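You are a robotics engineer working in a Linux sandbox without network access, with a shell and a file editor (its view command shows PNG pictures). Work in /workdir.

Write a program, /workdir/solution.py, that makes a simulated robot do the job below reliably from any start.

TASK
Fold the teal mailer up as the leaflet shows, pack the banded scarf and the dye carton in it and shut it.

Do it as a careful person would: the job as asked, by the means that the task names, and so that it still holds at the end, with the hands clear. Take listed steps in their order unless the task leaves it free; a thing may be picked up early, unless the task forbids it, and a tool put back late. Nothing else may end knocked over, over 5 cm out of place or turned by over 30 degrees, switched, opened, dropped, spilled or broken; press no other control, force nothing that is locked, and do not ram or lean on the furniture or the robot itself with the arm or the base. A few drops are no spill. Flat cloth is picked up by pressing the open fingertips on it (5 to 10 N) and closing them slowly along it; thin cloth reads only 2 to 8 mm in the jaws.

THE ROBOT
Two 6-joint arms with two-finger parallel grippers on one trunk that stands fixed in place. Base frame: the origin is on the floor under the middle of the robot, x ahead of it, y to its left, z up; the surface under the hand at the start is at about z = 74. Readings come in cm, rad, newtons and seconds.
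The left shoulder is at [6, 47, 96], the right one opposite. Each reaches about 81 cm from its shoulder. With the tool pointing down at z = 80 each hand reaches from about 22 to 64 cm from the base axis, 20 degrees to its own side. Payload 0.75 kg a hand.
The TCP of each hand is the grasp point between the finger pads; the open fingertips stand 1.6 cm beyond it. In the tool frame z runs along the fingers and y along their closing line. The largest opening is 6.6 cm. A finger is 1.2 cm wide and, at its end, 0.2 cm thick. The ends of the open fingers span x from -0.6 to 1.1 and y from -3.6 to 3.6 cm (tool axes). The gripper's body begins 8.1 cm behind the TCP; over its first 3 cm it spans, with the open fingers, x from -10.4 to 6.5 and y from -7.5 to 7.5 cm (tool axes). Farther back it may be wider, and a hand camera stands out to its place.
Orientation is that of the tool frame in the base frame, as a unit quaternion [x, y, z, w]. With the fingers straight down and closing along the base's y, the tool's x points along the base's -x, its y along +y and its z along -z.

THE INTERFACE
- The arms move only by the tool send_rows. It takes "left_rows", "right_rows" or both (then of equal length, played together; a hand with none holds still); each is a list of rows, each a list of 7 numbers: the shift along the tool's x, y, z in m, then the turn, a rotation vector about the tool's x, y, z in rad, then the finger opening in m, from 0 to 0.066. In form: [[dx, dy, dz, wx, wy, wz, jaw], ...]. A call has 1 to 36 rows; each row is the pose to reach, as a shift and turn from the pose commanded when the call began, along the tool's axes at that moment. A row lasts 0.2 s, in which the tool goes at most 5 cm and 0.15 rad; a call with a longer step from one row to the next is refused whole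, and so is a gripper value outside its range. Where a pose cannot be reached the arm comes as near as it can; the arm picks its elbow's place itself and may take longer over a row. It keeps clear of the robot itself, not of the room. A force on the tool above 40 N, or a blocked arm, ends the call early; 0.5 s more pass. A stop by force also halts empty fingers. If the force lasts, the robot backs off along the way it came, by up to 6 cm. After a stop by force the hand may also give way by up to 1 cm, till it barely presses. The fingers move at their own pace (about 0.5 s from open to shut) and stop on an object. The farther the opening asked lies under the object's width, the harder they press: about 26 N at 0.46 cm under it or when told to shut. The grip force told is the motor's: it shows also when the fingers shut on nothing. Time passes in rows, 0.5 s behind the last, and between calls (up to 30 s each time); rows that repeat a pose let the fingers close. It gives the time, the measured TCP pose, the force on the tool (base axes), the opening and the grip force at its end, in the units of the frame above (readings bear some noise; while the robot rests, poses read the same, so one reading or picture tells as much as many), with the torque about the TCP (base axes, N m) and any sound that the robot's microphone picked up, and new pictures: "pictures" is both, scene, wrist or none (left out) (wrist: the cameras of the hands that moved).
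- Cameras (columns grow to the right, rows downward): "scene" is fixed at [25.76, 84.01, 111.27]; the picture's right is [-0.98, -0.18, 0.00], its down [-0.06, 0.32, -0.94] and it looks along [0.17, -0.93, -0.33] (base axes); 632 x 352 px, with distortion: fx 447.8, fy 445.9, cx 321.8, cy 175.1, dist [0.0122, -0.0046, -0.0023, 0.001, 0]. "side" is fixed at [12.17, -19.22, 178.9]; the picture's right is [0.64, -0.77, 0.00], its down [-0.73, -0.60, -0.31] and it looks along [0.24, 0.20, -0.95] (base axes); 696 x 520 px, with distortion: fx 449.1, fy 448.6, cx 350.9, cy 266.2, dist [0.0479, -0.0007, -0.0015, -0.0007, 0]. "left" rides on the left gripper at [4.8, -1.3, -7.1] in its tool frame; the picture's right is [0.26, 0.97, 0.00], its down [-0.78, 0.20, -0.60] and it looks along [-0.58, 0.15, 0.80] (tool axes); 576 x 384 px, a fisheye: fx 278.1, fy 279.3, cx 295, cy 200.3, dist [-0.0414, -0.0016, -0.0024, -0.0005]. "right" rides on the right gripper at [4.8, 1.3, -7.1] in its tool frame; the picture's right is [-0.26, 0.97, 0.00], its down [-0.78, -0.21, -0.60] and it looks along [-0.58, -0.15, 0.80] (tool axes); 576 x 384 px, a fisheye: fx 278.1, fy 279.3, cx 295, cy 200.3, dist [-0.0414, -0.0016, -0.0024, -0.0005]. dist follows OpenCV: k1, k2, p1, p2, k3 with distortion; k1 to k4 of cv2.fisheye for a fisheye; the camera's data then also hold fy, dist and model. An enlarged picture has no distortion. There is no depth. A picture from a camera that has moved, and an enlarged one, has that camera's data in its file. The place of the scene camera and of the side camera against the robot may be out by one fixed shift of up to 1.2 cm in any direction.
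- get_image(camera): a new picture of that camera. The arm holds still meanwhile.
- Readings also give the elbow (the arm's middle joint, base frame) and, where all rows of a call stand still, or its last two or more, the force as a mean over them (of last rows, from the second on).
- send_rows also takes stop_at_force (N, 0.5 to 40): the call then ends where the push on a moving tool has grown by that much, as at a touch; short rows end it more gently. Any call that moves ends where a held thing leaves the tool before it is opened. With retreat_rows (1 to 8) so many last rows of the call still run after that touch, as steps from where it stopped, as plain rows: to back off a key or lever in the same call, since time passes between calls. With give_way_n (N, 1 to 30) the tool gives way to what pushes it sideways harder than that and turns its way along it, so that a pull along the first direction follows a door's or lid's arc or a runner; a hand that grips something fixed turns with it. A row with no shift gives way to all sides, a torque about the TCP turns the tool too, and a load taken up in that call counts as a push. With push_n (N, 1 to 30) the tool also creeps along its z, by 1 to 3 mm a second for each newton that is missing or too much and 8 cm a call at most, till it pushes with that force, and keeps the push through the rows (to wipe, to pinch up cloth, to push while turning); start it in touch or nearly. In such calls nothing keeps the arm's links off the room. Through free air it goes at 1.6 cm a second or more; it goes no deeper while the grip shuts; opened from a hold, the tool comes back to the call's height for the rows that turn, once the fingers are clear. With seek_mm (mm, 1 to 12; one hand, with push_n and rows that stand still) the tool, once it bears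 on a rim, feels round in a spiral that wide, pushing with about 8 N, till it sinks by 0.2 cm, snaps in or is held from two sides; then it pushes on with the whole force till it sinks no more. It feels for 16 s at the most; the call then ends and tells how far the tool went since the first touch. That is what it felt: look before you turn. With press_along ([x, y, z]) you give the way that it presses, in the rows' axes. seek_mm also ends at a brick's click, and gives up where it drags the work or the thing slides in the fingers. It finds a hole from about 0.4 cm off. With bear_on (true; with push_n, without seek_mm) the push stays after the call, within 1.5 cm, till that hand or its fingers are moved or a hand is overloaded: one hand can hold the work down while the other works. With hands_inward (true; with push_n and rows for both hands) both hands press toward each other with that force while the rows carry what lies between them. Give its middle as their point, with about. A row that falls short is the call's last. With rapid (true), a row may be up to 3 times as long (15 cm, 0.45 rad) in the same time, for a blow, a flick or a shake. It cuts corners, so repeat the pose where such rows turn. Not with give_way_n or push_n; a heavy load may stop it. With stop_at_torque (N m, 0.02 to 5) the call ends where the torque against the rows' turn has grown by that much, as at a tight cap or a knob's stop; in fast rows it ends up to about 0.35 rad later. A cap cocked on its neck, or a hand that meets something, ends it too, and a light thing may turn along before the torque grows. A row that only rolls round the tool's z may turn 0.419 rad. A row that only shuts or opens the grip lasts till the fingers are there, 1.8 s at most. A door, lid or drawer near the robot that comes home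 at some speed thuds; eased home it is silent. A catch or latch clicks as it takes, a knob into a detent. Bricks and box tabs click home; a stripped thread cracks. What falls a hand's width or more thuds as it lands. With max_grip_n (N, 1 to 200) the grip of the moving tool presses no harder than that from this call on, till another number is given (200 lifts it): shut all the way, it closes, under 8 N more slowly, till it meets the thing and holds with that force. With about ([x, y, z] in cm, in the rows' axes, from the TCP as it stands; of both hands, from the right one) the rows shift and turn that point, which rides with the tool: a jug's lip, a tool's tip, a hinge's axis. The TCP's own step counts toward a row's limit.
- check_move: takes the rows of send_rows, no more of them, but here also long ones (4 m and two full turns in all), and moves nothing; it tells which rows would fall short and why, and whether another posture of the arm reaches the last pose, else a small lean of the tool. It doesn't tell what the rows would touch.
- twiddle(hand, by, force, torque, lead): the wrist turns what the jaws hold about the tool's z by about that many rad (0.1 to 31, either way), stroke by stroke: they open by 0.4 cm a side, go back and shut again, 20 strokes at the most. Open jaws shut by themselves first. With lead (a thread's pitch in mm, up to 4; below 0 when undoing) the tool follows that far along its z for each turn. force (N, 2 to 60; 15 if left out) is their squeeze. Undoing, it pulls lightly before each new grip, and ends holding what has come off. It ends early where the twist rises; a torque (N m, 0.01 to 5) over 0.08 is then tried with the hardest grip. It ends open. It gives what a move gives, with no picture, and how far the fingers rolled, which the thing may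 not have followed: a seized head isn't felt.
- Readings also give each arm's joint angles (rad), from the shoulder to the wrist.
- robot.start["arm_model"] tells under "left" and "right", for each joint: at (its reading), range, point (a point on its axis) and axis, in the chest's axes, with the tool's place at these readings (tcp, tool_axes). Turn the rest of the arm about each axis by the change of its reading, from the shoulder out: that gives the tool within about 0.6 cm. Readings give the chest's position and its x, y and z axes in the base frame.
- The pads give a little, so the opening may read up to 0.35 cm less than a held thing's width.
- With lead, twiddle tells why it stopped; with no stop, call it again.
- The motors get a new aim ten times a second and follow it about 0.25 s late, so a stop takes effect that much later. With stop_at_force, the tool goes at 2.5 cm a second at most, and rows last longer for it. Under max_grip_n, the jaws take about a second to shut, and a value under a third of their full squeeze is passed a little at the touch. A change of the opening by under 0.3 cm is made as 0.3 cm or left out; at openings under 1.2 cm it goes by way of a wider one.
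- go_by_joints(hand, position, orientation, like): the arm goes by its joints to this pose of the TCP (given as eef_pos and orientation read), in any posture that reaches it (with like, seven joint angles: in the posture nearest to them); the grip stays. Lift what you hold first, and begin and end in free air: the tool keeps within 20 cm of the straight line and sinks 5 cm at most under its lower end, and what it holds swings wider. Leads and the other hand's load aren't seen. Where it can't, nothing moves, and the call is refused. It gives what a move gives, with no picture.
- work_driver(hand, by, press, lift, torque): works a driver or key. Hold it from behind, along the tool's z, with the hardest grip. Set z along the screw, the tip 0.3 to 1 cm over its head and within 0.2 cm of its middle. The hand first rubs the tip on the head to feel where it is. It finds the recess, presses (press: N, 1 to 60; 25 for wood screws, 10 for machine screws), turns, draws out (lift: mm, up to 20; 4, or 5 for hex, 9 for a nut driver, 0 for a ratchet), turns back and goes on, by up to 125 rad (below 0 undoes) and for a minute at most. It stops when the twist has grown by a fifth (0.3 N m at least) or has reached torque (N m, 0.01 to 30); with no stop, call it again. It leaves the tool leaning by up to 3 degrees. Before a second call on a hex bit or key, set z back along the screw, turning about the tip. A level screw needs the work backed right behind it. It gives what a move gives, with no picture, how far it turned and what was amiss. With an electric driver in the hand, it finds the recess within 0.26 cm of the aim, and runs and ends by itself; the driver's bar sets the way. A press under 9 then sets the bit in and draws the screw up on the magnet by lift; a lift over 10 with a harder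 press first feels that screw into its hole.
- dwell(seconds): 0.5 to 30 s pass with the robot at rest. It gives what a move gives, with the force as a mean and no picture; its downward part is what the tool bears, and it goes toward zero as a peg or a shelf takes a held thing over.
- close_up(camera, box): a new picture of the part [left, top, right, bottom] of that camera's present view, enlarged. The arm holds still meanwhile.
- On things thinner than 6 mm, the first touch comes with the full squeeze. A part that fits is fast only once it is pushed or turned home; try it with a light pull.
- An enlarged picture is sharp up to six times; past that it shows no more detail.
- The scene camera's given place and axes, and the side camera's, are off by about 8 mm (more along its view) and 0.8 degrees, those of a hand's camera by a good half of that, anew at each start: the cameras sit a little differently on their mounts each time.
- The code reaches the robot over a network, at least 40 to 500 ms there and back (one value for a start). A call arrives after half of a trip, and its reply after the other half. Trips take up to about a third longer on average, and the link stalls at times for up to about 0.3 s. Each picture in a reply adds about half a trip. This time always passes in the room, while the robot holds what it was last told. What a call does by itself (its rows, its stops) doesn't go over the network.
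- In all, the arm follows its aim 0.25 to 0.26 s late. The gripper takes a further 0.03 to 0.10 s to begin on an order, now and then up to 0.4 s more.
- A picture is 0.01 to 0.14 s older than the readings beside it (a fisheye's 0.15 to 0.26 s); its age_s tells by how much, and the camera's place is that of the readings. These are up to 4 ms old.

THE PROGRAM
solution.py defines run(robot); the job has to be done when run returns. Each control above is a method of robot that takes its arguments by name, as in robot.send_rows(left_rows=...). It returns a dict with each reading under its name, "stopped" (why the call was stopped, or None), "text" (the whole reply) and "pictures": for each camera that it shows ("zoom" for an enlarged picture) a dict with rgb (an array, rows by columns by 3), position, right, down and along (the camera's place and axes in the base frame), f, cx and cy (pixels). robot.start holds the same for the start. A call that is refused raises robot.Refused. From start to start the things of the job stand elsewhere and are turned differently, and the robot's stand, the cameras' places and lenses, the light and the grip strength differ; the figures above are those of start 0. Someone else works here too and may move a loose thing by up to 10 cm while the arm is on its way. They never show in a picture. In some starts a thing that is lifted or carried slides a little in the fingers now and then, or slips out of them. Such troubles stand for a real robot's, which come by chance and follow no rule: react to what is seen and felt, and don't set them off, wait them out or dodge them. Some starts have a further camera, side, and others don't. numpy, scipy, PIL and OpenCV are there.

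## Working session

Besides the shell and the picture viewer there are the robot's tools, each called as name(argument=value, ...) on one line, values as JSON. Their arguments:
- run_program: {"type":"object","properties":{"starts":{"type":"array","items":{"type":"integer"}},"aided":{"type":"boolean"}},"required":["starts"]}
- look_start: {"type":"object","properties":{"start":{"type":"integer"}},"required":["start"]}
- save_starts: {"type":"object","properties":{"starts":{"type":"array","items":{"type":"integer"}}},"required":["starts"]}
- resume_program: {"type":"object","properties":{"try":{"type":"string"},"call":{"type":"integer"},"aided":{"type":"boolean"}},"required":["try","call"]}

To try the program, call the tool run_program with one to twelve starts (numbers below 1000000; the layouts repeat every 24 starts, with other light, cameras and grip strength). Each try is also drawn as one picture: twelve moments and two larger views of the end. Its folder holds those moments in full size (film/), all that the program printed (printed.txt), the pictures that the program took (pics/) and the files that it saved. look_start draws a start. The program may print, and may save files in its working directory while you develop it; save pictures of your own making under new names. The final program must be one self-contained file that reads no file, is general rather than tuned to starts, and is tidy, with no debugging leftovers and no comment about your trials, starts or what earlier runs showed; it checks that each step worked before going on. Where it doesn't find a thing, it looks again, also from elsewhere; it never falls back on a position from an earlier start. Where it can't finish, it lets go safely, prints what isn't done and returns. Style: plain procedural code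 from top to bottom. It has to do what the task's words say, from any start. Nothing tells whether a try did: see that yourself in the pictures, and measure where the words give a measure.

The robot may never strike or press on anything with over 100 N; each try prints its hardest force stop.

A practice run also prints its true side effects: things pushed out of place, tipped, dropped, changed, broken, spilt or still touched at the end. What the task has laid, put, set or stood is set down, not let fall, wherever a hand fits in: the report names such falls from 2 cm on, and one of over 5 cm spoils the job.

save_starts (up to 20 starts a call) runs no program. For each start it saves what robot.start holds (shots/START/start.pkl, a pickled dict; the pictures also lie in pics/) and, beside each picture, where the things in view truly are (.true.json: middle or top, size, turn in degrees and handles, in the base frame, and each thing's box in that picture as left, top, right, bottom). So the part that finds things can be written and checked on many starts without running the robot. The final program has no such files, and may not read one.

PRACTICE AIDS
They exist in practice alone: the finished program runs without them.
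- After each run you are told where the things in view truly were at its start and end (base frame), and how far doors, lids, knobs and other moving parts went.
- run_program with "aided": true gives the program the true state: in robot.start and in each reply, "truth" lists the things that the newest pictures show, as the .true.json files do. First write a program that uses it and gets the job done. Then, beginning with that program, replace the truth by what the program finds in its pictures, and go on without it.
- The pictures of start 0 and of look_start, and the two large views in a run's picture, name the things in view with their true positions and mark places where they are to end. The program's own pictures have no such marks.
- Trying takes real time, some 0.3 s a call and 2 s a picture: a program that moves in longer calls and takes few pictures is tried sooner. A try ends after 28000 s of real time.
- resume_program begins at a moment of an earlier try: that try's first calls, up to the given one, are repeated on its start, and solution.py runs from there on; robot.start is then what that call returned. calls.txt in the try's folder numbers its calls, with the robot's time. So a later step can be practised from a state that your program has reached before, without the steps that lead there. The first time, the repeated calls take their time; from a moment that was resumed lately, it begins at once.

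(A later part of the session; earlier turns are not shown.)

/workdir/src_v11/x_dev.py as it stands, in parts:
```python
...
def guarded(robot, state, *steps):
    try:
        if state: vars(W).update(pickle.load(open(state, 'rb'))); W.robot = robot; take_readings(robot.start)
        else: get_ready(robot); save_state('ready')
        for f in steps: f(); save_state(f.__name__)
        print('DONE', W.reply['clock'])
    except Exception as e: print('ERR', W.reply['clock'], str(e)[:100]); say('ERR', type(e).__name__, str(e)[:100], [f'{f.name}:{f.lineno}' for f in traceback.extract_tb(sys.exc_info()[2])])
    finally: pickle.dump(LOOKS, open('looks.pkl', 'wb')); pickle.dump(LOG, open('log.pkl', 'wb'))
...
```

View /workdir/pics/ends.png

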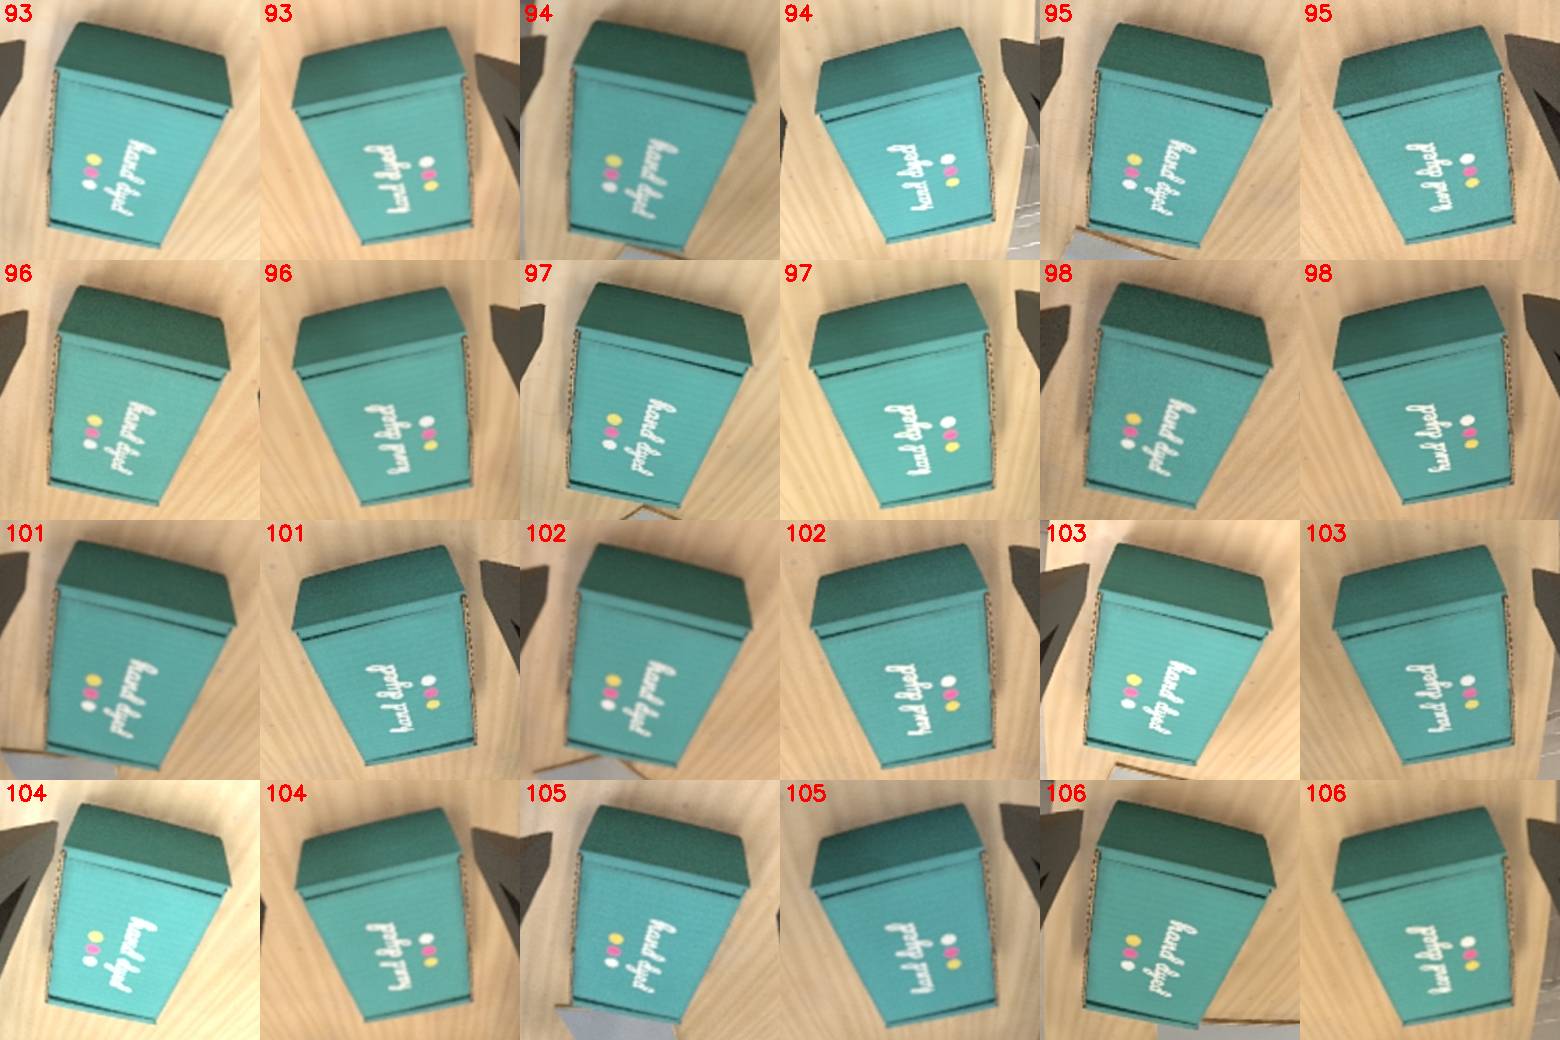

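View /workdir/runs/087_start104/film.png

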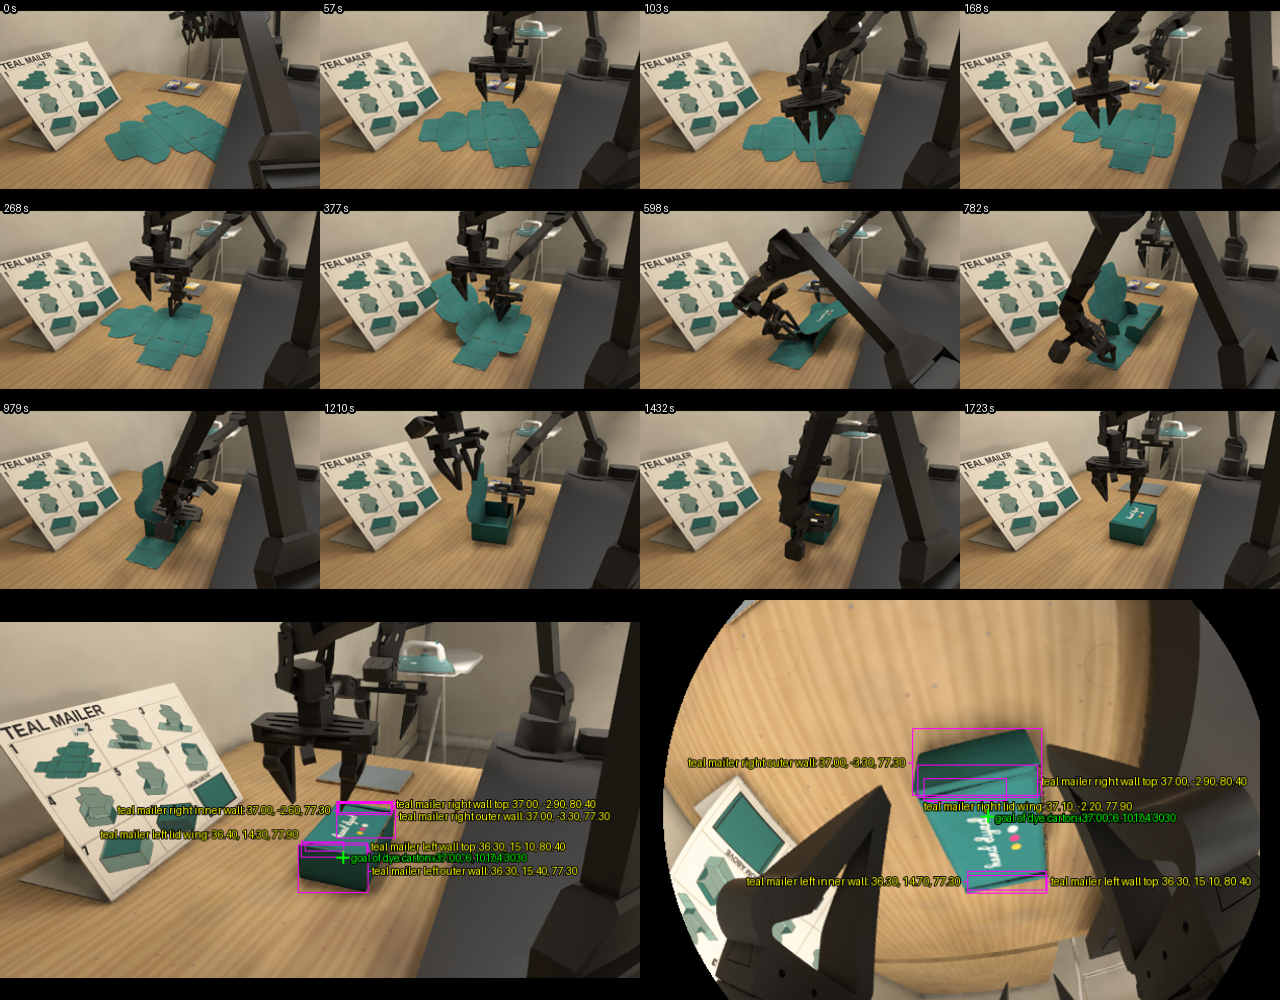

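```bash
cd /workdir; for s in 93 95 104 105 102; do echo == $s; grep -n -E "go_by_joints|dwell" runs/087_start$s/calls.txt | awk '{printf "%s:%s:%s ", $1,$2,substr($4,1,2)}' | sed 's/[0-9]*:\([0-9]*:[0-9.]*:\)/\1/g'; echo; done; cat runs/087_start104/printed.txt; ls runs/087_start104/pics | head -400 | tr '\n' ' '
```

```text
== 93
1:1.2:go 2:2.1:go 24:52.5:go 25:53.4:go 38:80.9:go 39:81.8:go 48:102.4:go 49:103.3:go 134:321.9:dw 146:351.7:go 147:352.6:go 159:406.7:dw 175:473.8:dw 191:526.7:dw 206:576.3:dw 221:624.1:dw 236:672.2:dw 446:1274.3:dw 464:1340.1:dw 482:1393.0:dw 502:1453.9:dw 
== 95
1:1.1:go 2:2.1:go 23:51.7:go 24:52.7:go 33:73.9:go 34:74.8:go 43:97.0:go 44:98.0:go 53:118.6:go 54:119.6:go 131:301.4:go 132:302.3:go 141:326.1:go 142:327.0:go 153:364.0:dw 165:393.4:go 166:394.3:go 178:450.1:dw 194:504.0:dw 209:552.6:dw 224:601.7:dw 239:650.8:dw 378:1038.9:go 379:1039.8:go 458:1275.5:dw 476:1341.5:dw 494:1394.9:dw 514:1455.7:dw 
== 104
1:1.2:go 2:2.2:go 23:53.6:go 24:54.7:go 33:79.0:go 34:80.0:go 47:107.5:go 48:108.4:go 61:138.3:go 62:139.3:go 75:167.7:go 76:168.7:go 85:189.6:go 86:190.6:go 95:212.8:go 96:213.8:go 173:401.2:go 174:402.2:go 183:427.1:go 184:428.1:go 195:465.2:dw 210:530.1:dw 226:597.7:dw 242:651.7:dw 257:702.3:dw 272:752.9:dw 287:804.5:dw 498:1432.3:dw 516:1500.1:dw 534:1555.1:dw 554:1619.1:dw 560:1627.6:go 561:1628.6:go 584:1709.8:dw 
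== 105
1:1.1:go 2:2.0:go 23:49.0:go 24:49.9:go 33:71.0:go 34:72.0:go 96:214.8:go 97:215.7:go 138:319.9:dw 150:348.2:go 151:349.1:go 163:403.4:dw 179:470.9:dw 195:523.1:dw 210:570.7:dw 225:617.6:dw 240:665.1:dw 319:878.4:go 324:887.5:go 447:1218.1:go 448:1219.0:go 488:1352.6:dw 506:1416.5:dw 524:1468.0:dw 544:1527.7:dw 
== 102
1:1.2:go 2:2.2:go 23:51.4:go 24:52.4:go 33:74.2:go 34:75.2:go 119:304.6:dw 131:335.1:go 132:336.1:go 144:393.2:dw 160:449.0:dw 175:500.3:dw 190:551.0:dw 205:602.2:dw 345:1008.4:go 350:1018.7:go 387:1117.3:go 388:1118.3:go 475:1388.2:dw 493:1456.0:dw 511:1511.3:dw 531:1574.8:dw 
The mailer is folded, packed and shut.
000_left.json 000_left.png 000_right.json 000_right.png 000_scene.json 000_scene.png 000_side.json 000_side.png 005_left.json 005_left.png 005_right.json 005_right.png 007_left.json 007_left.png 007_right.json 007_right.png 010_left.json 010_left.png 010_right.json 010_right.png 013_left.json 013_left.png 013_right.json 013_right.png 016_left.json 016_left.png 016_right.json 016_right.png 019_left.json 019_left.png 019_right.json 019_right.png 021_left.json 021_left.png 021_right.json 021_right.png 034_left.json 034_left.png 034_right.json 034_right.png 047_left.json 047_left.png 047_right.json 047_right.png 065_left.json 065_left.png 065_right.json 065_right.png 083_left.json 083_left.png 083_right.json 083_right.png 100_left.json 100_left.png 100_right.json 100_right.png 112_left.json 112_left.png 112_right.json 112_right.png 124_left.json 124_left.png 124_right.json 124_right.png 127_left.json 127_left.png 127_right.json 127_right.png 129_left.json 129_left.png 129_right.json 129_right.png 131_left.json 131_left.png 131_right.json 131_right.png 134_left.json 134_left.png 134_right.json 134_right.png 136_left.json 136_left.png 136_right.json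 136_right.png 138_left.json 138_left.png 138_right.json 138_right.png 141_left.json 141_left.png 141_right.json 141_right.png 147_left.json 147_left.png 164_left.json 164_left.png 175_left.json 175_left.png 175_right.json 175_right.png 182_left.json 182_left.png 198_left.json 198_left.png 213_left.json 213_left.png 213_right.json 213_right.png 224_left.json 224_left.png 224_right.json 224_right.png 231_left.json 231_left.png 240_left.json 240_left.png 240_right.json 240_right.png 246_left.json 246_left.png 258_left.json 258_left.png 258_right.json 258_right.png 265_left.json 265_left.png 276_left.json 276_left.png 276_right.json 276_right.png 282_left.json 282_left.png 293_left.json 293_left.png 293_right.json 293_right.png 299_left.json 299_left.png 309_left.json 309_left.png 309_right.json 309_right.png 315_right.json 315_right.png 325_left.json 325_left.png 325_right.json 325_right.png 331_right.json 331_right.png 341_left.json 341_left.png 341_right.json 341_right.png 348_right.json 348_right.png 359_left.json 359_left.png 359_right.json 359_right.png 366_right.json 366_right.png 384_left.json 384_left.png 384_right.json 384_right.png 390_right.json 390_right.png 413_left.json 413_left.png 413_right.json 413_right.png 424_left.json 424_left.png 424_right.json 424_right.png 430_left.json 430_left.png 448_left.json 448_left.png 448_right.json 448_right.png 454_left.json 454_left.png 477_left.json 477_left.png 477_right.json 477_right.png 479_left.json 479_left.png 479_right.json 479_right.png 481_left.json 481_left.png 481_right.json 481_right.png 492_left.json 492_left.png 492_right.json 492_right.png 498_right.json 498_right.png 500_right.json 500_right.png 508_right.json 508_right.png 517_left.json 517_left.png 517_right.json 517_right.png 519_left.json 519_left.png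 519_right.json 519_right.png 521_left.json 521_left.png 521_right.json 521_right.png 527_right.json 527_right.png 529_right.json 529_right.png 538_right.json 538_right.png 546_left.json 546_left.png 546_right.json 546_right.png 552_right.json 552_right.png 565_left.json 565_left.png 565_right.json 565_right.png 571_left.json 571_left.png 584_left.json 584_left.png 584_right.json 584_right.png 590_left.json 590_left.png 603_left.json 603_left.png 603_right.json 603_right.png 610_left.json 610_left.png 625_left.json 625_left.png 625_right.json 625_right.png 635_left.json 635_left.png 635_right.json 635_right.png 642_left.json 642_left.png 653_left.json 653_left.png 653_right.json 653_right.png 
```

```bash
cd /workdir; cp solution.py final_v11.py; cat build.sh; cat exp/e57.py; cat src/x_dev.py; sed -n 22,100p runs/087_start104/calls.txt | tr '\n' ';'
```

```text
#!/bin/bash
# usage: build.sh exp.py
cd /workdir; cat src/[a-w]_*.py src/x_dev.py $1 > solution.py; python3 -c "import ast;ast.parse(open('solution.py').read())"
def _saving(f):
    def step(*a):
        f(*a); save_state(f.__name__)
    return step
get_ready, raise_walls, fold_ears, fold_sides, pack_goods, shut_box = map(_saving, (get_ready, raise_walls, fold_ears, fold_sides, pack_goods, shut_box))
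_run = run
def run(robot):
    try: _run(robot); print('clock', W.reply['clock'])
    except Exception as e: print('ERR', repr(e)[:100]); say('ERR', traceback.format_exc())
    finally: pickle.dump(LOOKS, open('looks.pkl', 'wb')); pickle.dump(LOG, open('log.pkl', 'wb'))
import pickle, time, traceback, sys
np.set_printoptions(precision=2, suppress=True, linewidth=200)
AIDED = False; LOOKS = []; LOG = []; BIAS = np.zeros(3); TR = {}; TC = [-9]; T0 = time.time()
def truth(): return TR
def tpose(T):
    m = T['teal mailer']; a = np.radians(m['yaw'])
    for n, sg in (('back wall', 1), ('front wall', -1)):
        if n in T:
            d = (np.array(T[n]['pivot']) - m['centre']) * sg; b = np.arctan2(d[1], d[0]) - np.pi / 2
            a = a + np.pi * np.round((b - a) / np.pi); break
    if 'left outer wall' in T and 'right outer wall' in T:
        d = np.array(T['right outer wall']['pivot']) - T['left outer wall']['pivot']; a = np.arctan2(d[1], d[0])
    return W.pose + pose_change([m['centre'][0], m['centre'][1], a], W.pose)
def short(n): return ''.join(w[0] for w in n.split()) if ' ' in n else n
def key_of(n): return n.replace(' wall top',' top').replace(' wall','').replace('lid wing','wing').replace('tuck flap','tuck')
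def tangles(T0):
    T={key_of(n):t for n,t in T0.items() if 'now' in t}; A={k:t['now'] for k,t in T.items()}
    def ang(k,sg):
        d=mailer_axes().T@np.array(T[k]['axis'])*(1 if k.startswith('left') else -1); return np.degrees(np.arctan2(d[2]*sg,d[1]))
    for s in HANDS:
        if s+' front ear' in T: A.setdefault('front',ang(s+' front ear',-1))
        if s+' back ear' in T: A.setdefault('back',ang(s+' back ear',1))
    for s in HANDS:
        if s+' wing' in T and 'back' in A: A.setdefault('lid',(ang(s+' wing',1)-A['back']+90)%360-90)
    return A
def astr(A): return ' '.join(f"{short(n)}={v:.0f}" for n, v in sorted(A.items()) if abs(v) > 1.5)
def pstr(p): return f"({p[0]:.1f},{p[1]:.1f},{np.degrees(p[2]):.0f})"
def where(): return '/'.join(f.name for f in traceback.extract_stack()[:-2] if f.filename.endswith('solution.py') and f.name not in ('run','guarded','look','fold','track','<module>','play','go','fly','<listcomp>'))
def say(*a): print(f"[{W.reply['clock']:.0f}]", *a, file=open('log.txt','a'), flush=True)
_take = take_readings
def take_readings(reply):
    odd=[l for l in reply.get('text','').split('\n') if l.strip() and not l.startswith(('left_','right_','chest','clock','truth','stops so far','picture')) and 'joints allow' not in l]
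    if 'left_joint angles' in reply:
        _take(reply); LOG.append(dict(where=' '.join(f'{f.name}:{f.lineno}' for f in traceback.extract_stack()[:-1] if f.filename.endswith('solution.py') and f.name not in ('run','guarded','fold','play','go')), pose=W.pose,
            reply={k:v for k,v in reply.items() if k not in ('pictures','text','truth')}, arms={h:dict(goal=a.goal,force=a.force,jaw=a.jaw,now=tool_pose(h),q=a.q,offset=a.offset,lead=a.lead,command=a.command) for h,a in W.arm.items()}))
    if odd: say('  TEXT',where(),' / '.join(odd)[:200])
    if reply.get('pictures') and reply['clock'] > TC[0] + 3: TR.clear()
    if reply.get('pictures'): TC[0] = reply['clock']; TR.update({t['name'].replace('teal mailer ', ''): t for t in reply.get('truth', [])})
def keep(kind, cams, **k):
    LOOKS.append(dict(kind=kind, where=where(), clock=W.reply['clock'], cams=[dict(c, rgb=cv2.imencode('.png', c['rgb'])[1]) for c in cams], truth=dict(TR),
        pose=None if W.pose is None else W.pose.copy(), angle=dict(W.angle), hands={h:(*tool_pose(h),W.reply[h+'_grip_width']) for h in HANDS}, **k))
_track = globals().get('track')
def track(cams, changed=()):
    keep('track', cams, changed=list(changed)); old = dict(W.angle)
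    if not AIDED: _track(cams, changed)
    has = 'teal mailer' in TR
    if has: tp, ta = tpose(TR) + W.bias, tangles(TR); LOOKS[-1].update(tpose=tp, tangle=ta)
    if AIDED and has: W.pose = tp; W.angle.update(ta)
    err = ''
    if has and not AIDED: err = ' ERR '+pstr(W.pose-tp)+' '+' '.join(f'{short(k)}{W.angle[k]-v:+.0f}' for k,v in ta.items() if abs(W.angle[k]-v)>5)
    say(where(), pstr(W.pose), ' '.join(f"{short(k)}={v:.0f}" for k,v in W.angle.items() if abs(v-old[k])>3 or k in changed)+err)
_fit_thing = fit_thing
def fit_thing(goods, cams, place):
    keep('thing', cams, name=goods.name, near=place); p = _fit_thing(goods, cams, place); t = TR.get(goods.name); e = ''
    if t: e = p-[*t['centre'][:2],t['foot_top_z'][1],np.radians(t['yaw'])]; e[3]=(np.degrees(e[3])+90)%180-90
    say(where(), goods.name, 'in mailer', in_mailer(p[:3]), 'moved', p[:3]-place[:3], 'ERR', e, 'grip', W.reply['right_grip_width']); return p
_fit_arms = fit_arms
def fit_arms(views):
    e = _fit_arms(views); W.last = (len(views), e); W.views = list(views); return e
_calibrate = calibrate
def calibrate(views):
    _calibrate(views); W.bias = W.pose - tpose(TR) if 'teal mailer' in TR else np.zeros(3); say('cal', W.last[0], round(W.last[1], 3), pstr(W.pose), 'err', pstr(W.pose - tpose(TR)) if 'teal mailer' in TR else '', *[np.degrees(a.offset).round(1) for a in W.arm.values()])
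_map_table = map_table
def map_table(cams):
    keep('survey', cams); _map_table(cams); np.save('room.npy', W.room)
_next_leg = next_leg
def next_leg(goal):
    g = _next_leg(goal); say('slide', pstr(W.pose), '>', pstr(g), 'goal', pstr(goal)); return g
_back_off = back_off
def back_off():
    e = sys.exc_info(); say('BLOCKED', str(e[1])[:110], [f'{f.name}:{f.lineno}' for f in traceback.extract_tb(e[2])][1:]); _back_off()
def save_state(name):
    pickle.dump({k: (None if k == 'source' else v) for k, v in vars(W).items() if k != 'robot'}, open(name + '.state', 'wb')); say('STATE', name, f'real {time.time()-T0:.0f}')
def guarded(robot, state, *steps):
    try:
        if state: vars(W).update(pickle.load(open(state, 'rb'))); W.robot = robot; take_readings(robot.start)
        else: get_ready(robot); save_state('ready')
        for f in steps: f(); save_state(f.__name__)
        print('DONE', W.reply['clock'])
    except Exception as e: print('ERR', W.reply['clock'], str(e)[:100]); say('ERR', type(e).__name__, str(e)[:100], [f'{f.name}:{f.lineno}' for f in traceback.extract_tb(sys.exc_info()[2])])
    finally: pickle.dump(LOOKS, open('looks.pkl', 'wb')); pickle.dump(LOG, open('log.pkl', 'wb'))
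def probe(label, hand='right', cams=('left', 'right', 'scene')):
    T = {}
    for c in cams:
        r = W.robot.get_image(camera=c); T.update({t['name'].replace('teal mailer ', ''): t for t in r.get('truth', [])})
    A = tangles(T); p, rot = tool_pose(hand); h = hand
    say('PROBE', label, ' '.join(f"{short(k)}={A[k]:.1f}" for k in (h+' outer', h+' top', h+' inner', 'back', 'front', h+' back ear', h+' front ear') if k in A),
        'tip', in_mailer(p+rot@[0.38,0,1.6]).round(1), 'F', (np.array(W.reply[h+'_force'])@mailer_axes()).round(), 'g', W.reply[h+'_grip_width'], W.reply[h+'_finger_force'],
        'tilt', T.get('teal mailer', {}).get('tilt'), T.get('teal mailer', {}).get('foot_top_z'), 'clicks', W.clicks)
22 52.7 s send_rows;23 53.6 s go_by_joints;24 54.7 s go_by_joints;25 57.1 s send_rows;26 58.1 s send_rows;27 65.2 s send_rows;28 66.5 s send_rows;29 68.4 s send_rows;30 75.0 s send_rows;31 76.5 s send_rows;32 78.0 s send_rows;33 79.0 s go_by_joints;34 80.0 s go_by_joints;35 82.3 s send_rows;36 83.5 s send_rows;37 89.5 s send_rows;38 90.9 s send_rows;39 92.7 s send_rows;40 96.7 s send_rows;41 98.3 s send_rows;42 99.7 s send_rows;43 101.5 s send_rows;44 103.3 s send_rows;45 104.7 s send_rows;46 106.5 s send_rows;47 107.5 s go_by_joints;48 108.4 s go_by_joints;49 110.9 s send_rows;50 111.8 s send_rows;51 117.8 s send_rows;52 119.2 s send_rows;53 121.1 s send_rows;54 127.2 s send_rows;55 128.8 s send_rows;56 130.3 s send_rows;57 132.1 s send_rows;58 134.2 s send_rows;59 135.6 s send_rows;60 137.4 s send_rows;61 138.3 s go_by_joints;62 139.3 s go_by_joints;63 141.7 s send_rows;64 142.7 s send_rows;65 148.5 s send_rows;66 149.9 s send_rows;67 151.9 s send_rows;68 157.3 s send_rows;69 158.9 s send_rows;70 160.2 s send_rows;71 162.0 s send_rows;72 163.6 s send_rows;73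 165.0 s send_rows;74 166.7 s send_rows;75 167.7 s go_by_joints;76 168.7 s go_by_joints;77 171.1 s send_rows;78 172.1 s send_rows;79 178.2 s send_rows;80 179.7 s send_rows;81 181.5 s send_rows;82 185.7 s send_rows;83 187.1 s send_rows;84 188.6 s send_rows;85 189.6 s go_by_joints;86 190.6 s go_by_joints;87 193.3 s send_rows;88 194.3 s send_rows;89 199.8 s send_rows;90 201.2 s send_rows;91 203.0 s send_rows;92 208.8 s send_rows;93 210.2 s send_rows;94 211.8 s send_rows;95 212.8 s go_by_joints;96 213.8 s go_by_joints;97 216.6 s send_rows;98 217.6 s send_rows;99 224.8 s send_rows;100 225.9 s send_rows;
```

```bash
cd /workdir; grep -h "TEXT" runs/08[2-6]_*/log.txt | grep -v "left the tool" | cut -c1-170; echo; for r in runs/086_* runs/083_*; do echo $r $(grep -c "^\[[0-9]*\] slide" $r/log.txt); done | tr '\n' ';'
```

```text
[693]   TEXT step/fold_sides/latch_side/squeeze_side heard: click, click
[856]   TEXT step/fold_sides/latch_side/squeeze_side heard: click, click
[773]   TEXT step/fold_sides/latch_side/squeeze_side heard: click, click
[939]   TEXT step/fold_sides/latch_side/squeeze_side heard: click, click
[788]   TEXT step/fold_sides/latch_side/squeeze_side heard: click, click / stopped in row 9 (right hand): the force on the tool passed its limit at 40 N (the readings are
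[917]   TEXT step/fold_sides/latch_side/squeeze_side heard: click, click / stopped in row 8 (left hand): the force on the tool passed its limit at 40 N (the readings are 
[725]   TEXT step/fold_sides/latch_side/squeeze_side heard: click, click
[866]   TEXT step/fold_sides/latch_side/squeeze_side heard: click, click
[775]   TEXT step/fold_sides/latch_side/squeeze_side heard: click, click
[946]   TEXT step/fold_sides/latch_side/squeeze_side heard: click, click
[691]   TEXT step/fold_sides/latch_side/squeeze_side heard: click, click
[856]   TEXT step/fold_sides/latch_side/squeeze_side heard: click, click
[825]   TEXT step/fold_sides/latch_side/squeeze_side heard: click, click
[988]   TEXT step/fold_sides/latch_side/squeeze_side heard: click, click
[846]   TEXT step/fold_sides/latch_side/squeeze_side heard: click, click
[1025]   TEXT step/fold_sides/latch_side/squeeze_side heard: click, click
[739]   TEXT step/fold_sides/latch_side/squeeze_side heard: click, click
[906]   TEXT step/fold_sides/latch_side/squeeze_side heard: click, click
[39]   TEXT step/get_ready/stage/drag_blank stopped in row 10 (left hand): the force on the tool passed its limit at 40 N (the readings are from after the stop); the comm
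[63]   TEXT step/get_ready/stage/drag_blank stopped in row 11 (left hand): the force on the tool passed its limit at 40 N (the readings are from after the stop); the comm
[883]   TEXT step/fold_sides/latch_side/squeeze_side heard: click, click
[1051]   TEXT step/fold_sides/latch_side/squeeze_side heard: click, click
[733]   TEXT step/fold_sides/latch_side/squeeze_side heard: click, click
[891]   TEXT step/fold_sides/latch_side/squeeze_side heard: click, click
[743]   TEXT step/fold_sides/latch_side/squeeze_side heard: click, click
[911]   TEXT step/fold_sides/latch_side/squeeze_side heard: click, click
[795]   TEXT step/fold_sides/latch_side/squeeze_side heard: click, click
[966]   TEXT step/fold_sides/latch_side/squeeze_side heard: click, click
[666]   TEXT step/fold_sides/latch_side/squeeze_side heard: click, click
[834]   TEXT step/fold_sides/latch_side/squeeze_side heard: click, click
[807]   TEXT step/fold_sides/latch_side/squeeze_side heard: click, click
[980]   TEXT step/fold_sides/latch_side/squeeze_side heard: click, click
[878]   TEXT step/fold_sides/latch_side/squeeze_side heard: click, click
[1057]   TEXT step/fold_sides/latch_side/squeeze_side heard: click, click
[754]   TEXT step/fold_sides/latch_side/squeeze_side heard: click, click
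[915]   TEXT step/fold_sides/latch_side/squeeze_side heard: click, click
[768]   TEXT step/fold_sides/latch_side/squeeze_side heard: click, click
[945]   TEXT step/fold_sides/latch_side/squeeze_side heard: click, click
[822]   TEXT step/fold_sides/latch_side/squeeze_side heard: click, click
[1008]   TEXT step/fold_sides/latch_side/squeeze_side heard: click, click
[836]   TEXT step/fold_sides/latch_side/squeeze_side heard: click, click
[1011]   TEXT step/fold_sides/latch_side/squeeze_side heard: click, click
[692]   TEXT step/fold_sides/latch_side/squeeze_side heard: click, click
[853]   TEXT step/fold_sides/latch_side/squeeze_side heard: click, click
[579]   TEXT step/fold_ears/straighten_walls stopped in row 11 (right hand): the force on the tool passed its limit at 40 N (the readings are from after the stop); the co
[736]   TEXT step/fold_sides/latch_side/squeeze_side heard: click, click
[899]   TEXT step/fold_sides/latch_side/squeeze_side heard: click, click
[1540]   TEXT step/shut_box/shut_lid stopped in row 4 (left hand): the force on the tool passed its limit at 47 N (the readings are from after the stop); the commanded po
[855]   TEXT step/fold_sides/latch_side/squeeze_side heard: click, click
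[1027]   TEXT step/fold_sides/latch_side/squeeze_side heard: click, click
[802]   TEXT step/fold_sides/latch_side/squeeze_side heard: click, click
[969]   TEXT step/fold_sides/latch_side/squeeze_side heard: click, click
[730]   TEXT step/fold_sides/latch_side/squeeze_side heard: click, click
[906]   TEXT step/fold_sides/latch_side/squeeze_side heard: click, click
[721]   TEXT step/fold_sides/latch_side/squeeze_side heard: click, click
[896]   TEXT step/fold_sides/latch_side/squeeze_side heard: click, click
[242]   TEXT step/raise_walls/lift_wall/raise_wall stopped in row 13 (right hand): the force on the tool passed its limit at 40 N (the readings are from after the stop); 
[779]   TEXT step/fold_sides/latch_side/squeeze_side heard: click, click
[951]   TEXT step/fold_sides/latch_side/squeeze_side heard: click, click
[754]   TEXT step/fold_sides/latch_side/squeeze_side heard: click, click
[921]   TEXT step/fold_sides/latch_side/squeeze_side heard: click, click
[911]   TEXT step/fold_sides/latch_side/squeeze_side heard: click, click
[1090]   TEXT step/fold_sides/latch_side/squeeze_side heard: click, click
[751]   TEXT step/fold_sides/latch_side/squeeze_side heard: click, click
[925]   TEXT step/fold_sides/latch_side/squeeze_side heard: click, click
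[745]   TEXT step/fold_sides/latch_side/squeeze_side heard: click, click
[905]   TEXT step/fold_sides/latch_side/squeeze_side heard: click, click
[817]   TEXT step/fold_sides/latch_side/squeeze_side heard: click, click
[990]   TEXT step/fold_sides/latch_side/squeeze_side heard: click, click
[845]   TEXT step/fold_sides/latch_side/squeeze_side heard: click, click
[1021]   TEXT step/fold_sides/latch_side/squeeze_side heard: click, click
[816]   TEXT step/fold_sides/latch_side/squeeze_side heard: click, click
[987]   TEXT step/fold_sides/latch_side/squeeze_side heard: click, click

runs/086_start100 7;runs/086_start107 7;runs/086_start84 4;runs/086_start85 3;runs/086_start86 6;runs/086_start87 6;runs/086_start88 7;runs/086_start89 4;runs/086_start90 4;runs/086_start91 4;runs/086_start92 5;runs/086_start99 6;runs/083_start72 5;runs/083_start73 6;runs/083_start74 1;runs/083_start75 4;runs/083_start76 8;runs/083_start77 5;runs/083_start78 6;runs/083_start79 4;runs/083_start80 5;runs/083_start81 6;runs/083_start82 4;runs/083_start83 6;
```

```bash
cd /workdir; cat lg.py; ./build.sh exp/e57.py; cat > exp/e58.py <<'EOF'
def run(robot): guarded(robot, None)
EOF
./build.sh exp/e58.py; sed -n 545,590p runs/087_start104/calls.txt | tr '\n' ';'; echo; sed -n 120,142p runs/087_start95/calls.txt | tr '\n' ';'; echo; sed -n 368,385p runs/087_start95/calls.txt | tr '\n' ';'; echo; sed -n 20,50p runs/087_start93/calls.txt | tr '\n' ';'; echo;  sed -n 88,98p runs/087_start105/calls.txt | tr '\n' ';'; sed -n 308,326p runs/087_start105/calls.txt | tr '\n' ';'
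```

```text
"""python3 lg.py run first last : per-call tip miss (mailer frame), force"""
import pickle,sys,glob,numpy as np
np.set_printoptions(precision=1,suppress=True,linewidth=200)
L=pickle.load(open(glob.glob('runs/'+sys.argv[1]+'*/log.pkl')[0],'rb')); a,b=map(float,sys.argv[2:4]); hands=sys.argv[4:] or ['left','right']
for e in L:
    r=e['reply']
    if not a<=r['clock']<=b: continue
    c,s=np.cos(e['pose'][2]),np.sin(e['pose'][2]); R=np.array([[c,-s,0],[s,c,0],[0,0,1]]); o=f"{r['clock']:.0f} {' '.join(e['where'].split()[-2:]):34s}"
    for h in hands:
        A=e['arms'][h]; t=np.array([0.38,0,1.6]); g=A['goal'][0]+A['goal'][1]@t; n=A['now'][0]+A['now'][1]@t
        o+=f" {h[0]} at {(n-[*e['pose'][:2],74])@R} miss {(n-g)@R} F {(np.array(r[h+'_force'])@R).round().astype(int)}"+(f" g {r[h+'_grip_width']}/{r[h+'_finger_force']} q {np.degrees(A['q']).round().astype(int)}" if len(hands)==1 else '')
    print(o)
545 1586.5 s send_rows;546 1587.7 s send_rows;547 1588.6 s send_rows;548 1589.6 s send_rows;549 1592.3 s send_rows;550 1594.0 s send_rows;551 1602.5 s send_rows;552 1604.2 s send_rows;553 1608.3 s send_rows;554 1619.1 s dwell;555 1621.0 s send_rows;556 1622.9 s send_rows;557 1623.9 s send_rows;558 1625.3 s send_rows;559 1626.7 s send_rows;560 1627.6 s go_by_joints;561 1628.6 s go_by_joints;562 1635.2 s send_rows;563 1636.2 s send_rows;564 1647.4 s send_rows;565 1649.2 s send_rows;566 1650.8 s send_rows;567 1651.7 s send_rows;568 1654.5 s send_rows;569 1655.5 s send_rows;570 1657.1 s send_rows;571 1659.3 s send_rows;572 1666.2 s send_rows;573 1667.2 s send_rows;574 1677.4 s send_rows;575 1678.8 s send_rows;576 1680.4 s send_rows;577 1681.5 s send_rows;578 1682.5 s send_rows;579 1683.5 s send_rows;580 1685.9 s send_rows;581 1687.5 s send_rows;582 1694.9 s send_rows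;583 1698.9 s send_rows;584 1709.8 s dwell;585 1711.4 s send_rows;586 1712.8 s send_rows;587 1714.2 s send_rows;588 1715.6 s send_rows;589 1722.1 s send_rows;590 1723.1 s send_rows;
120 279.4 s send_rows;121 284.6 s send_rows;122 285.9 s send_rows;123 288.5 s send_rows;124 291.7 s send_rows;125 293.0 s send_rows;126 294.3 s send_rows;127 296.0 s send_rows;128 297.5 s send_rows;129 298.8 s send_rows;130 300.5 s send_rows;131 301.4 s go_by_joints;132 302.3 s go_by_joints;133 306.4 s send_rows;134 307.3 s send_rows;135 314.3 s send_rows;136 315.7 s send_rows;137 317.4 s send_rows;138 322.3 s send_rows;139 323.6 s send_rows;140 325.1 s send_rows;141 326.1 s go_by_joints;142 327.0 s go_by_joints;
368 1022.9 s send_rows;369 1024.5 s send_rows;370 1026.6 s send_rows;371 1028.8 s send_rows;372 1030.3 s send_rows;373 1031.6 s send_rows;374 1033.5 s send_rows;375 1035.0 s send_rows;376 1036.3 s send_rows;377 1038.0 s send_rows;378 1038.9 s go_by_joints;379 1039.8 s go_by_joints;380 1046.6 s send_rows;381 1047.5 s send_rows;382 1054.9 s send_rows;383 1055.9 s send_rows;384 1058.0 s send_rows;385 1058.9 s send_rows;
20 47.8 s send_rows;21 48.7 s send_rows;22 50.0 s send_rows;23 51.5 s send_rows;24 52.5 s go_by_joints;25 53.4 s go_by_joints;26 55.7 s send_rows;27 56.6 s send_rows;28 62.5 s send_rows;29 63.9 s send_rows;30 65.7 s send_rows;31 70.5 s send_rows;32 72.4 s send_rows;33 73.8 s send_rows;34 75.5 s send_rows;35 77.0 s send_rows;36 78.2 s send_rows;37 80.0 s send_rows;38 80.9 s go_by_joints;39 81.8 s go_by_joints;40 84.4 s send_rows;41 85.4 s send_rows;42 91.5 s send_rows;43 92.8 s send_rows;44 94.5 s send_rows;45 98.7 s send_rows;46 100.0 s send_rows;47 101.5 s send_rows;48 102.4 s go_by_joints;49 103.3 s go_by_joints;50 106.3 s send_rows;
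88 201.5 s send_rows;89 205.6 s send_rows;90 206.8 s send_rows;91 208.0 s send_rows;92 209.7 s send_rows;93 211.1 s send_rows;94 212.3 s send_rows;95 214.0 s send_rows;96 214.8 s go_by_joints;97 215.7 s go_by_joints;98 219.2 s send_rows;308 857.4 s send_rows;309 860.8 s send_rows;310 862.4 s send_rows;311 864.5 s send_rows;312 867.7 s send_rows;313 869.2 s send_rows;314 870.6 s send_rows;315 872.1 s send_rows;316 875.3 s send_rows;317 876.5 s send_rows;318 877.6 s send_rows;319 878.4 s go_by_joints;320 882.1 s send_rows;321 883.2 s send_rows;322 884.6 s send_rows;323 886.7 s send_rows;324 887.5 s go_by_joints;325 893.6 s send_rows;326 894.5 s send_rows;
```

run_program(starts=[104,93])

```text
start 104: the program ran to its end; ended at 258 s after 112 calls; force stops 3, the hardest at 41 N; side effects: none; picture: runs/088_start104/film.png
truly, at the start (base frame, cm): teal mailer middle [34.2, 2.3, 74.1], turned -36.0 degrees; banded scarf middle [52.0, -34.2, 75.8], turned -87.0 degrees; teal mailer inside top [34.4, 2.6, 74.3], turned -36.0 degrees; dye carton middle [42.0, -34.0, 75.8], turned -96.0 degrees; goods board middle [47.0, -34.1, 74.4], turned -91.0 degrees; teal mailer front wall middle [29.1, -4.8, 74.1], turned to 0.0 degrees (shut 90.0, open 0.0); teal mailer left front ear middle [19.8, 2.0, 74.1], turned to -0.0 degrees (shut 90.0, open 0.0); teal mailer left outer wall middle [24.0, 9.6, 74.1], turned to -0.0 degrees (shut 90.0, open 0.0); teal mailer back wall middle [39.3, 9.4, 74.1], turned to -0.0 degrees (shut 90.0, open 0.0); teal mailer left wall top middle [21.2, 11.6, 74.1], turned to 0.0 degrees (shut 90.0, open 0.0); teal mailer left back ear middle [29.9, 16.0, 74.1], turned to 0.0 degrees (shut 90.0, open 0.0); teal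 mailer right front ear middle [38.4, -11.5, 74.1], turned to -0.0 degrees (shut 90.0, open 0.0); teal mailer left inner wall middle [18.4, 13.6, 74.1], turned to 0.0 degrees (shut 90.0, open 0.0); teal mailer right outer wall middle [44.3, -5.0, 74.1], turned to -0.0 degrees (shut 90.0, open 0.0); teal mailer right inner wall middle [49.9, -9.1, 74.1], turned to 0.0 degrees (shut 90.0, open 0.0); teal mailer right back ear middle [48.6, 2.6, 74.1], turned to 0.0 degrees (shut 90.0, open 0.0)
truly, at the end (base frame, cm): teal mailer middle [35.8, 5.2, 74.2], turned -87.0 degrees; banded scarf middle [52.0, -34.2, 75.8], turned -87.0 degrees; teal mailer inside top [36.2, 5.2, 74.3], turned -87.0 degrees; dye carton middle [42.0, -34.0, 75.8], turned -96.0 degrees; teal mailer left outer wall middle [35.2, 17.7, 74.2], turned to 0.0 degrees (shut 90.0, open 0.0); teal mailer left wall top middle [35.0, 21.2, 74.2], turned to -0.1 degrees (shut 90.0, open 0.0); teal mailer right outer wall middle [36.5, -7.3, 74.2], turned to 0.0 degrees (shut 90.0, open 0.0); teal mailer right wall top middle [36.6, -10.7, 74.2], turned to -0.1 degrees (shut 90.0, open 0.0); teal mailer left inner wall middle [34.8, 24.6, 74.2], turned to 0.1 degrees (shut 90.0, open 0.0); teal mailer right inner wall middle [36.8, -14.2, 74.2], turned to 0.1 degrees (shut 90.0, open 0.0); teal mailer left front ear middle [26.6, 16.3, 74.2], turned to 0.1 degrees (shut 90.0, open 0.0); teal mailer right front ear middle [27.8, -6.7, 74.2], turned to 0.1 degrees (shut 90.0, open 0.0); teal mailer left back ear middle [43.9, 17.2, 74.2], turned to 0.1 degrees (shut 90.0, open 0.0); teal mailer right back ear middle [45.1, -5.8, 74.2], turned to 0.0 degrees (shut 90.0, open 0.0); teal mailer front wall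 middle [27.1, 4.8, 74.2], turned to 0.2 degrees (shut 90.0, open 0.0); teal mailer back wall middle [44.6, 5.7, 74.1], turned to -0.0 degrees (shut 90.0, open 0.0)
truly, parts that move: teal mailer front wall turns from 90 (shut) to 0 (open) degrees: 0 at the start, 0 to 0.2 on the way, 0.2 at the end; teal mailer left front ear turns from 90 (shut) to 0 (open) degrees: -0 at the start, -0 to 0.1 on the way, 0.1 at the end; teal mailer left outer wall turns from 90 (shut) to 0 (open) degrees: -0 at the start, -0 to 0.4 on the way, 0 at the end; teal mailer back wall turns from 90 (shut) to 0 (open) degrees: -0 at the start, -0.2 to -0 on the way, -0 at the end; teal mailer left wall top turns from 90 (shut) to 0 (open) degrees: 0 at the start, -0.2 to 0 on the way, -0.1 at the end; teal mailer left back ear turns from 90 (shut) to 0 (open) degrees: 0 at the start, -0.3 to 0.1 on the way, 0.1 at the end; teal mailer right front ear turns from 90 (shut) to 0 (open) degrees: -0 at the start, -0.1 to 0.1 on the way, 0.1 at the end; teal mailer left inner wall turns from 90 (shut) to 0 (open) degrees: 0 at the start, 0 to 0.2 on the way, 0.1 at the end
DONE 257.1

start 93: the program ran to its end; ended at 145 s after 65 calls; force stops 1, the hardest at 40 N; side effects: none; picture: runs/088_start93/film.png
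truly, at the start (base frame, cm): teal mailer middle [29.4, 6.1, 74.1], turned -63.0 degrees; banded scarf middle [40.9, -29.1, 75.8], turned 39.0 degrees; teal mailer inside top [29.7, 6.3, 74.3], turned -63.0 degrees; dye carton middle [46.6, -37.3, 75.8], turned 30.0 degrees; teal mailer back wall middle [37.2, 10.1, 74.1], turned to -0.0 degrees (shut 90.0, open 0.0); goods board middle [43.8, -33.2, 74.4], turned 35.0 degrees; teal mailer right back ear middle [42.3, -0.3, 74.1], turned to 0.0 degrees (shut 90.0, open 0.0); teal mailer right outer wall middle [35.0, -5.0, 74.1], turned to -0.0 degrees (shut 90.0, open 0.0); teal mailer lid middle [44.9, 14.0, 74.1], turned to -0.0 degrees (shut 90.0, open 0.0); teal mailer front wall middle [21.5, 2.2, 74.1], turned to 0.0 degrees (shut 90.0, open 0.0); teal mailer right wall top middle [36.5, -8.2, 74.1], turned to 0.0 degrees (shut 90.0, open 0.0); teal mailer left back ear middle [31.9, 20.3, 74.1], turned to 0.0 degrees (shut 90.0, open 0.0); teal mailer right lid wing middle [49.7, 4.6, 74.1], turned to 0.0 degrees (shut 90.0, open 0.0); teal mailer right front ear middle [26.8, -8.0, 74.1], turned to -0.0 degrees (shut 90.0, open 0.0); teal mailer left outer wall middle [23.7, 17.3, 74.1], turned to -0.0 degrees (shut 90.0, open 0.0); teal mailer right inner wall middle [38.1, -11.2, 74.1], turned to 0.0 degrees (shut 90.0, open 0.0)
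truly, at the end (base frame, cm): teal mailer middle [35.9, 6.3, 74.2], turned -89.0 degrees; banded scarf middle [40.9, -29.1, 75.8], turned 39.0 degrees; teal mailer inside top [36.3, 6.3, 74.3], turned -89.0 degrees; dye carton middle [46.6, -37.3, 75.8], turned 30.0 degrees; teal mailer right outer wall middle [36.2, -6.2, 74.2], turned to 0.0 degrees (shut 90.0, open 0.0); teal mailer left outer wall middle [35.6, 18.8, 74.2], turned to 0.0 degrees (shut 90.0, open 0.0); teal mailer right wall top middle [36.3, -9.7, 74.2], turned to -0.1 degrees (shut 90.0, open 0.0); teal mailer left wall top middle [35.5, 22.3, 74.2], turned to -0.1 degrees (shut 90.0, open 0.0); teal mailer right inner wall middle [36.4, -13.1, 74.1], turned to 0.1 degrees (shut 90.0, open 0.0); teal mailer left inner wall middle [35.5, 25.7, 74.2], turned to 0.1 degrees (shut 90.0, open 0.0); teal mailer right front ear middle [27.5, -5.4, 74.2], turned to 0.0 degrees (shut 90.0, open 0.0); teal mailer left front ear middle [27.0, 17.6, 74.2], turned to 0.1 degrees (shut 90.0, open 0.0); teal mailer left back ear middle [44.3, 18.0, 74.2], turned to 0.0 degrees (shut 90.0, open 0.0); teal mailer right back ear middle [44.8, -5.0, 74.2], turned to 0.0 degrees (shut 90.0, open 0.0); teal mailer front wall middle [27.1, 6.1, 74.2], turned to 0.1 degrees (shut 90.0, open 0.0); teal mailer back wall middle [44.7, 6.5, 74.2], turned to -0.0 degrees (shut 90.0, open 0.0)
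truly, parts that move: teal mailer back wall turns from 90 (shut) to 0 (open) degrees: -0 at the start, -0.1 to 0.1 on the way, -0 at the end; teal mailer right back ear turns from 90 (shut) to 0 (open) degrees: 0 at the start, 0 to 0 on the way, 0 at the end; teal mailer right outer wall turns from 90 (shut) to 0 (open) degrees: -0 at the start, -0.1 to -0 on the way, 0 at the end; teal mailer lid turns from 90 (shut) to 0 (open) degrees: -0 at the start, -0 to 0.1 on the way, 0.1 at the end; teal mailer front wall turns from 90 (shut) to 0 (open) degrees: 0 at the start, 0 to 0.1 on the way, 0.1 at the end; teal mailer right wall top turns from 90 (shut) to 0 (open) degrees: 0 at the start, -0.4 to 0 on the way, -0.1 at the end; teal mailer left back ear turns from 90 (shut) to 0 (open) degrees: 0 at the start, -0.2 to 0 on the way, 0 at the end; teal mailer right lid wing turns from 90 (shut) to 0 (open) degrees: 0 at the start, 0 to 0 on the way, 0 at the end
DONE 144.5
```

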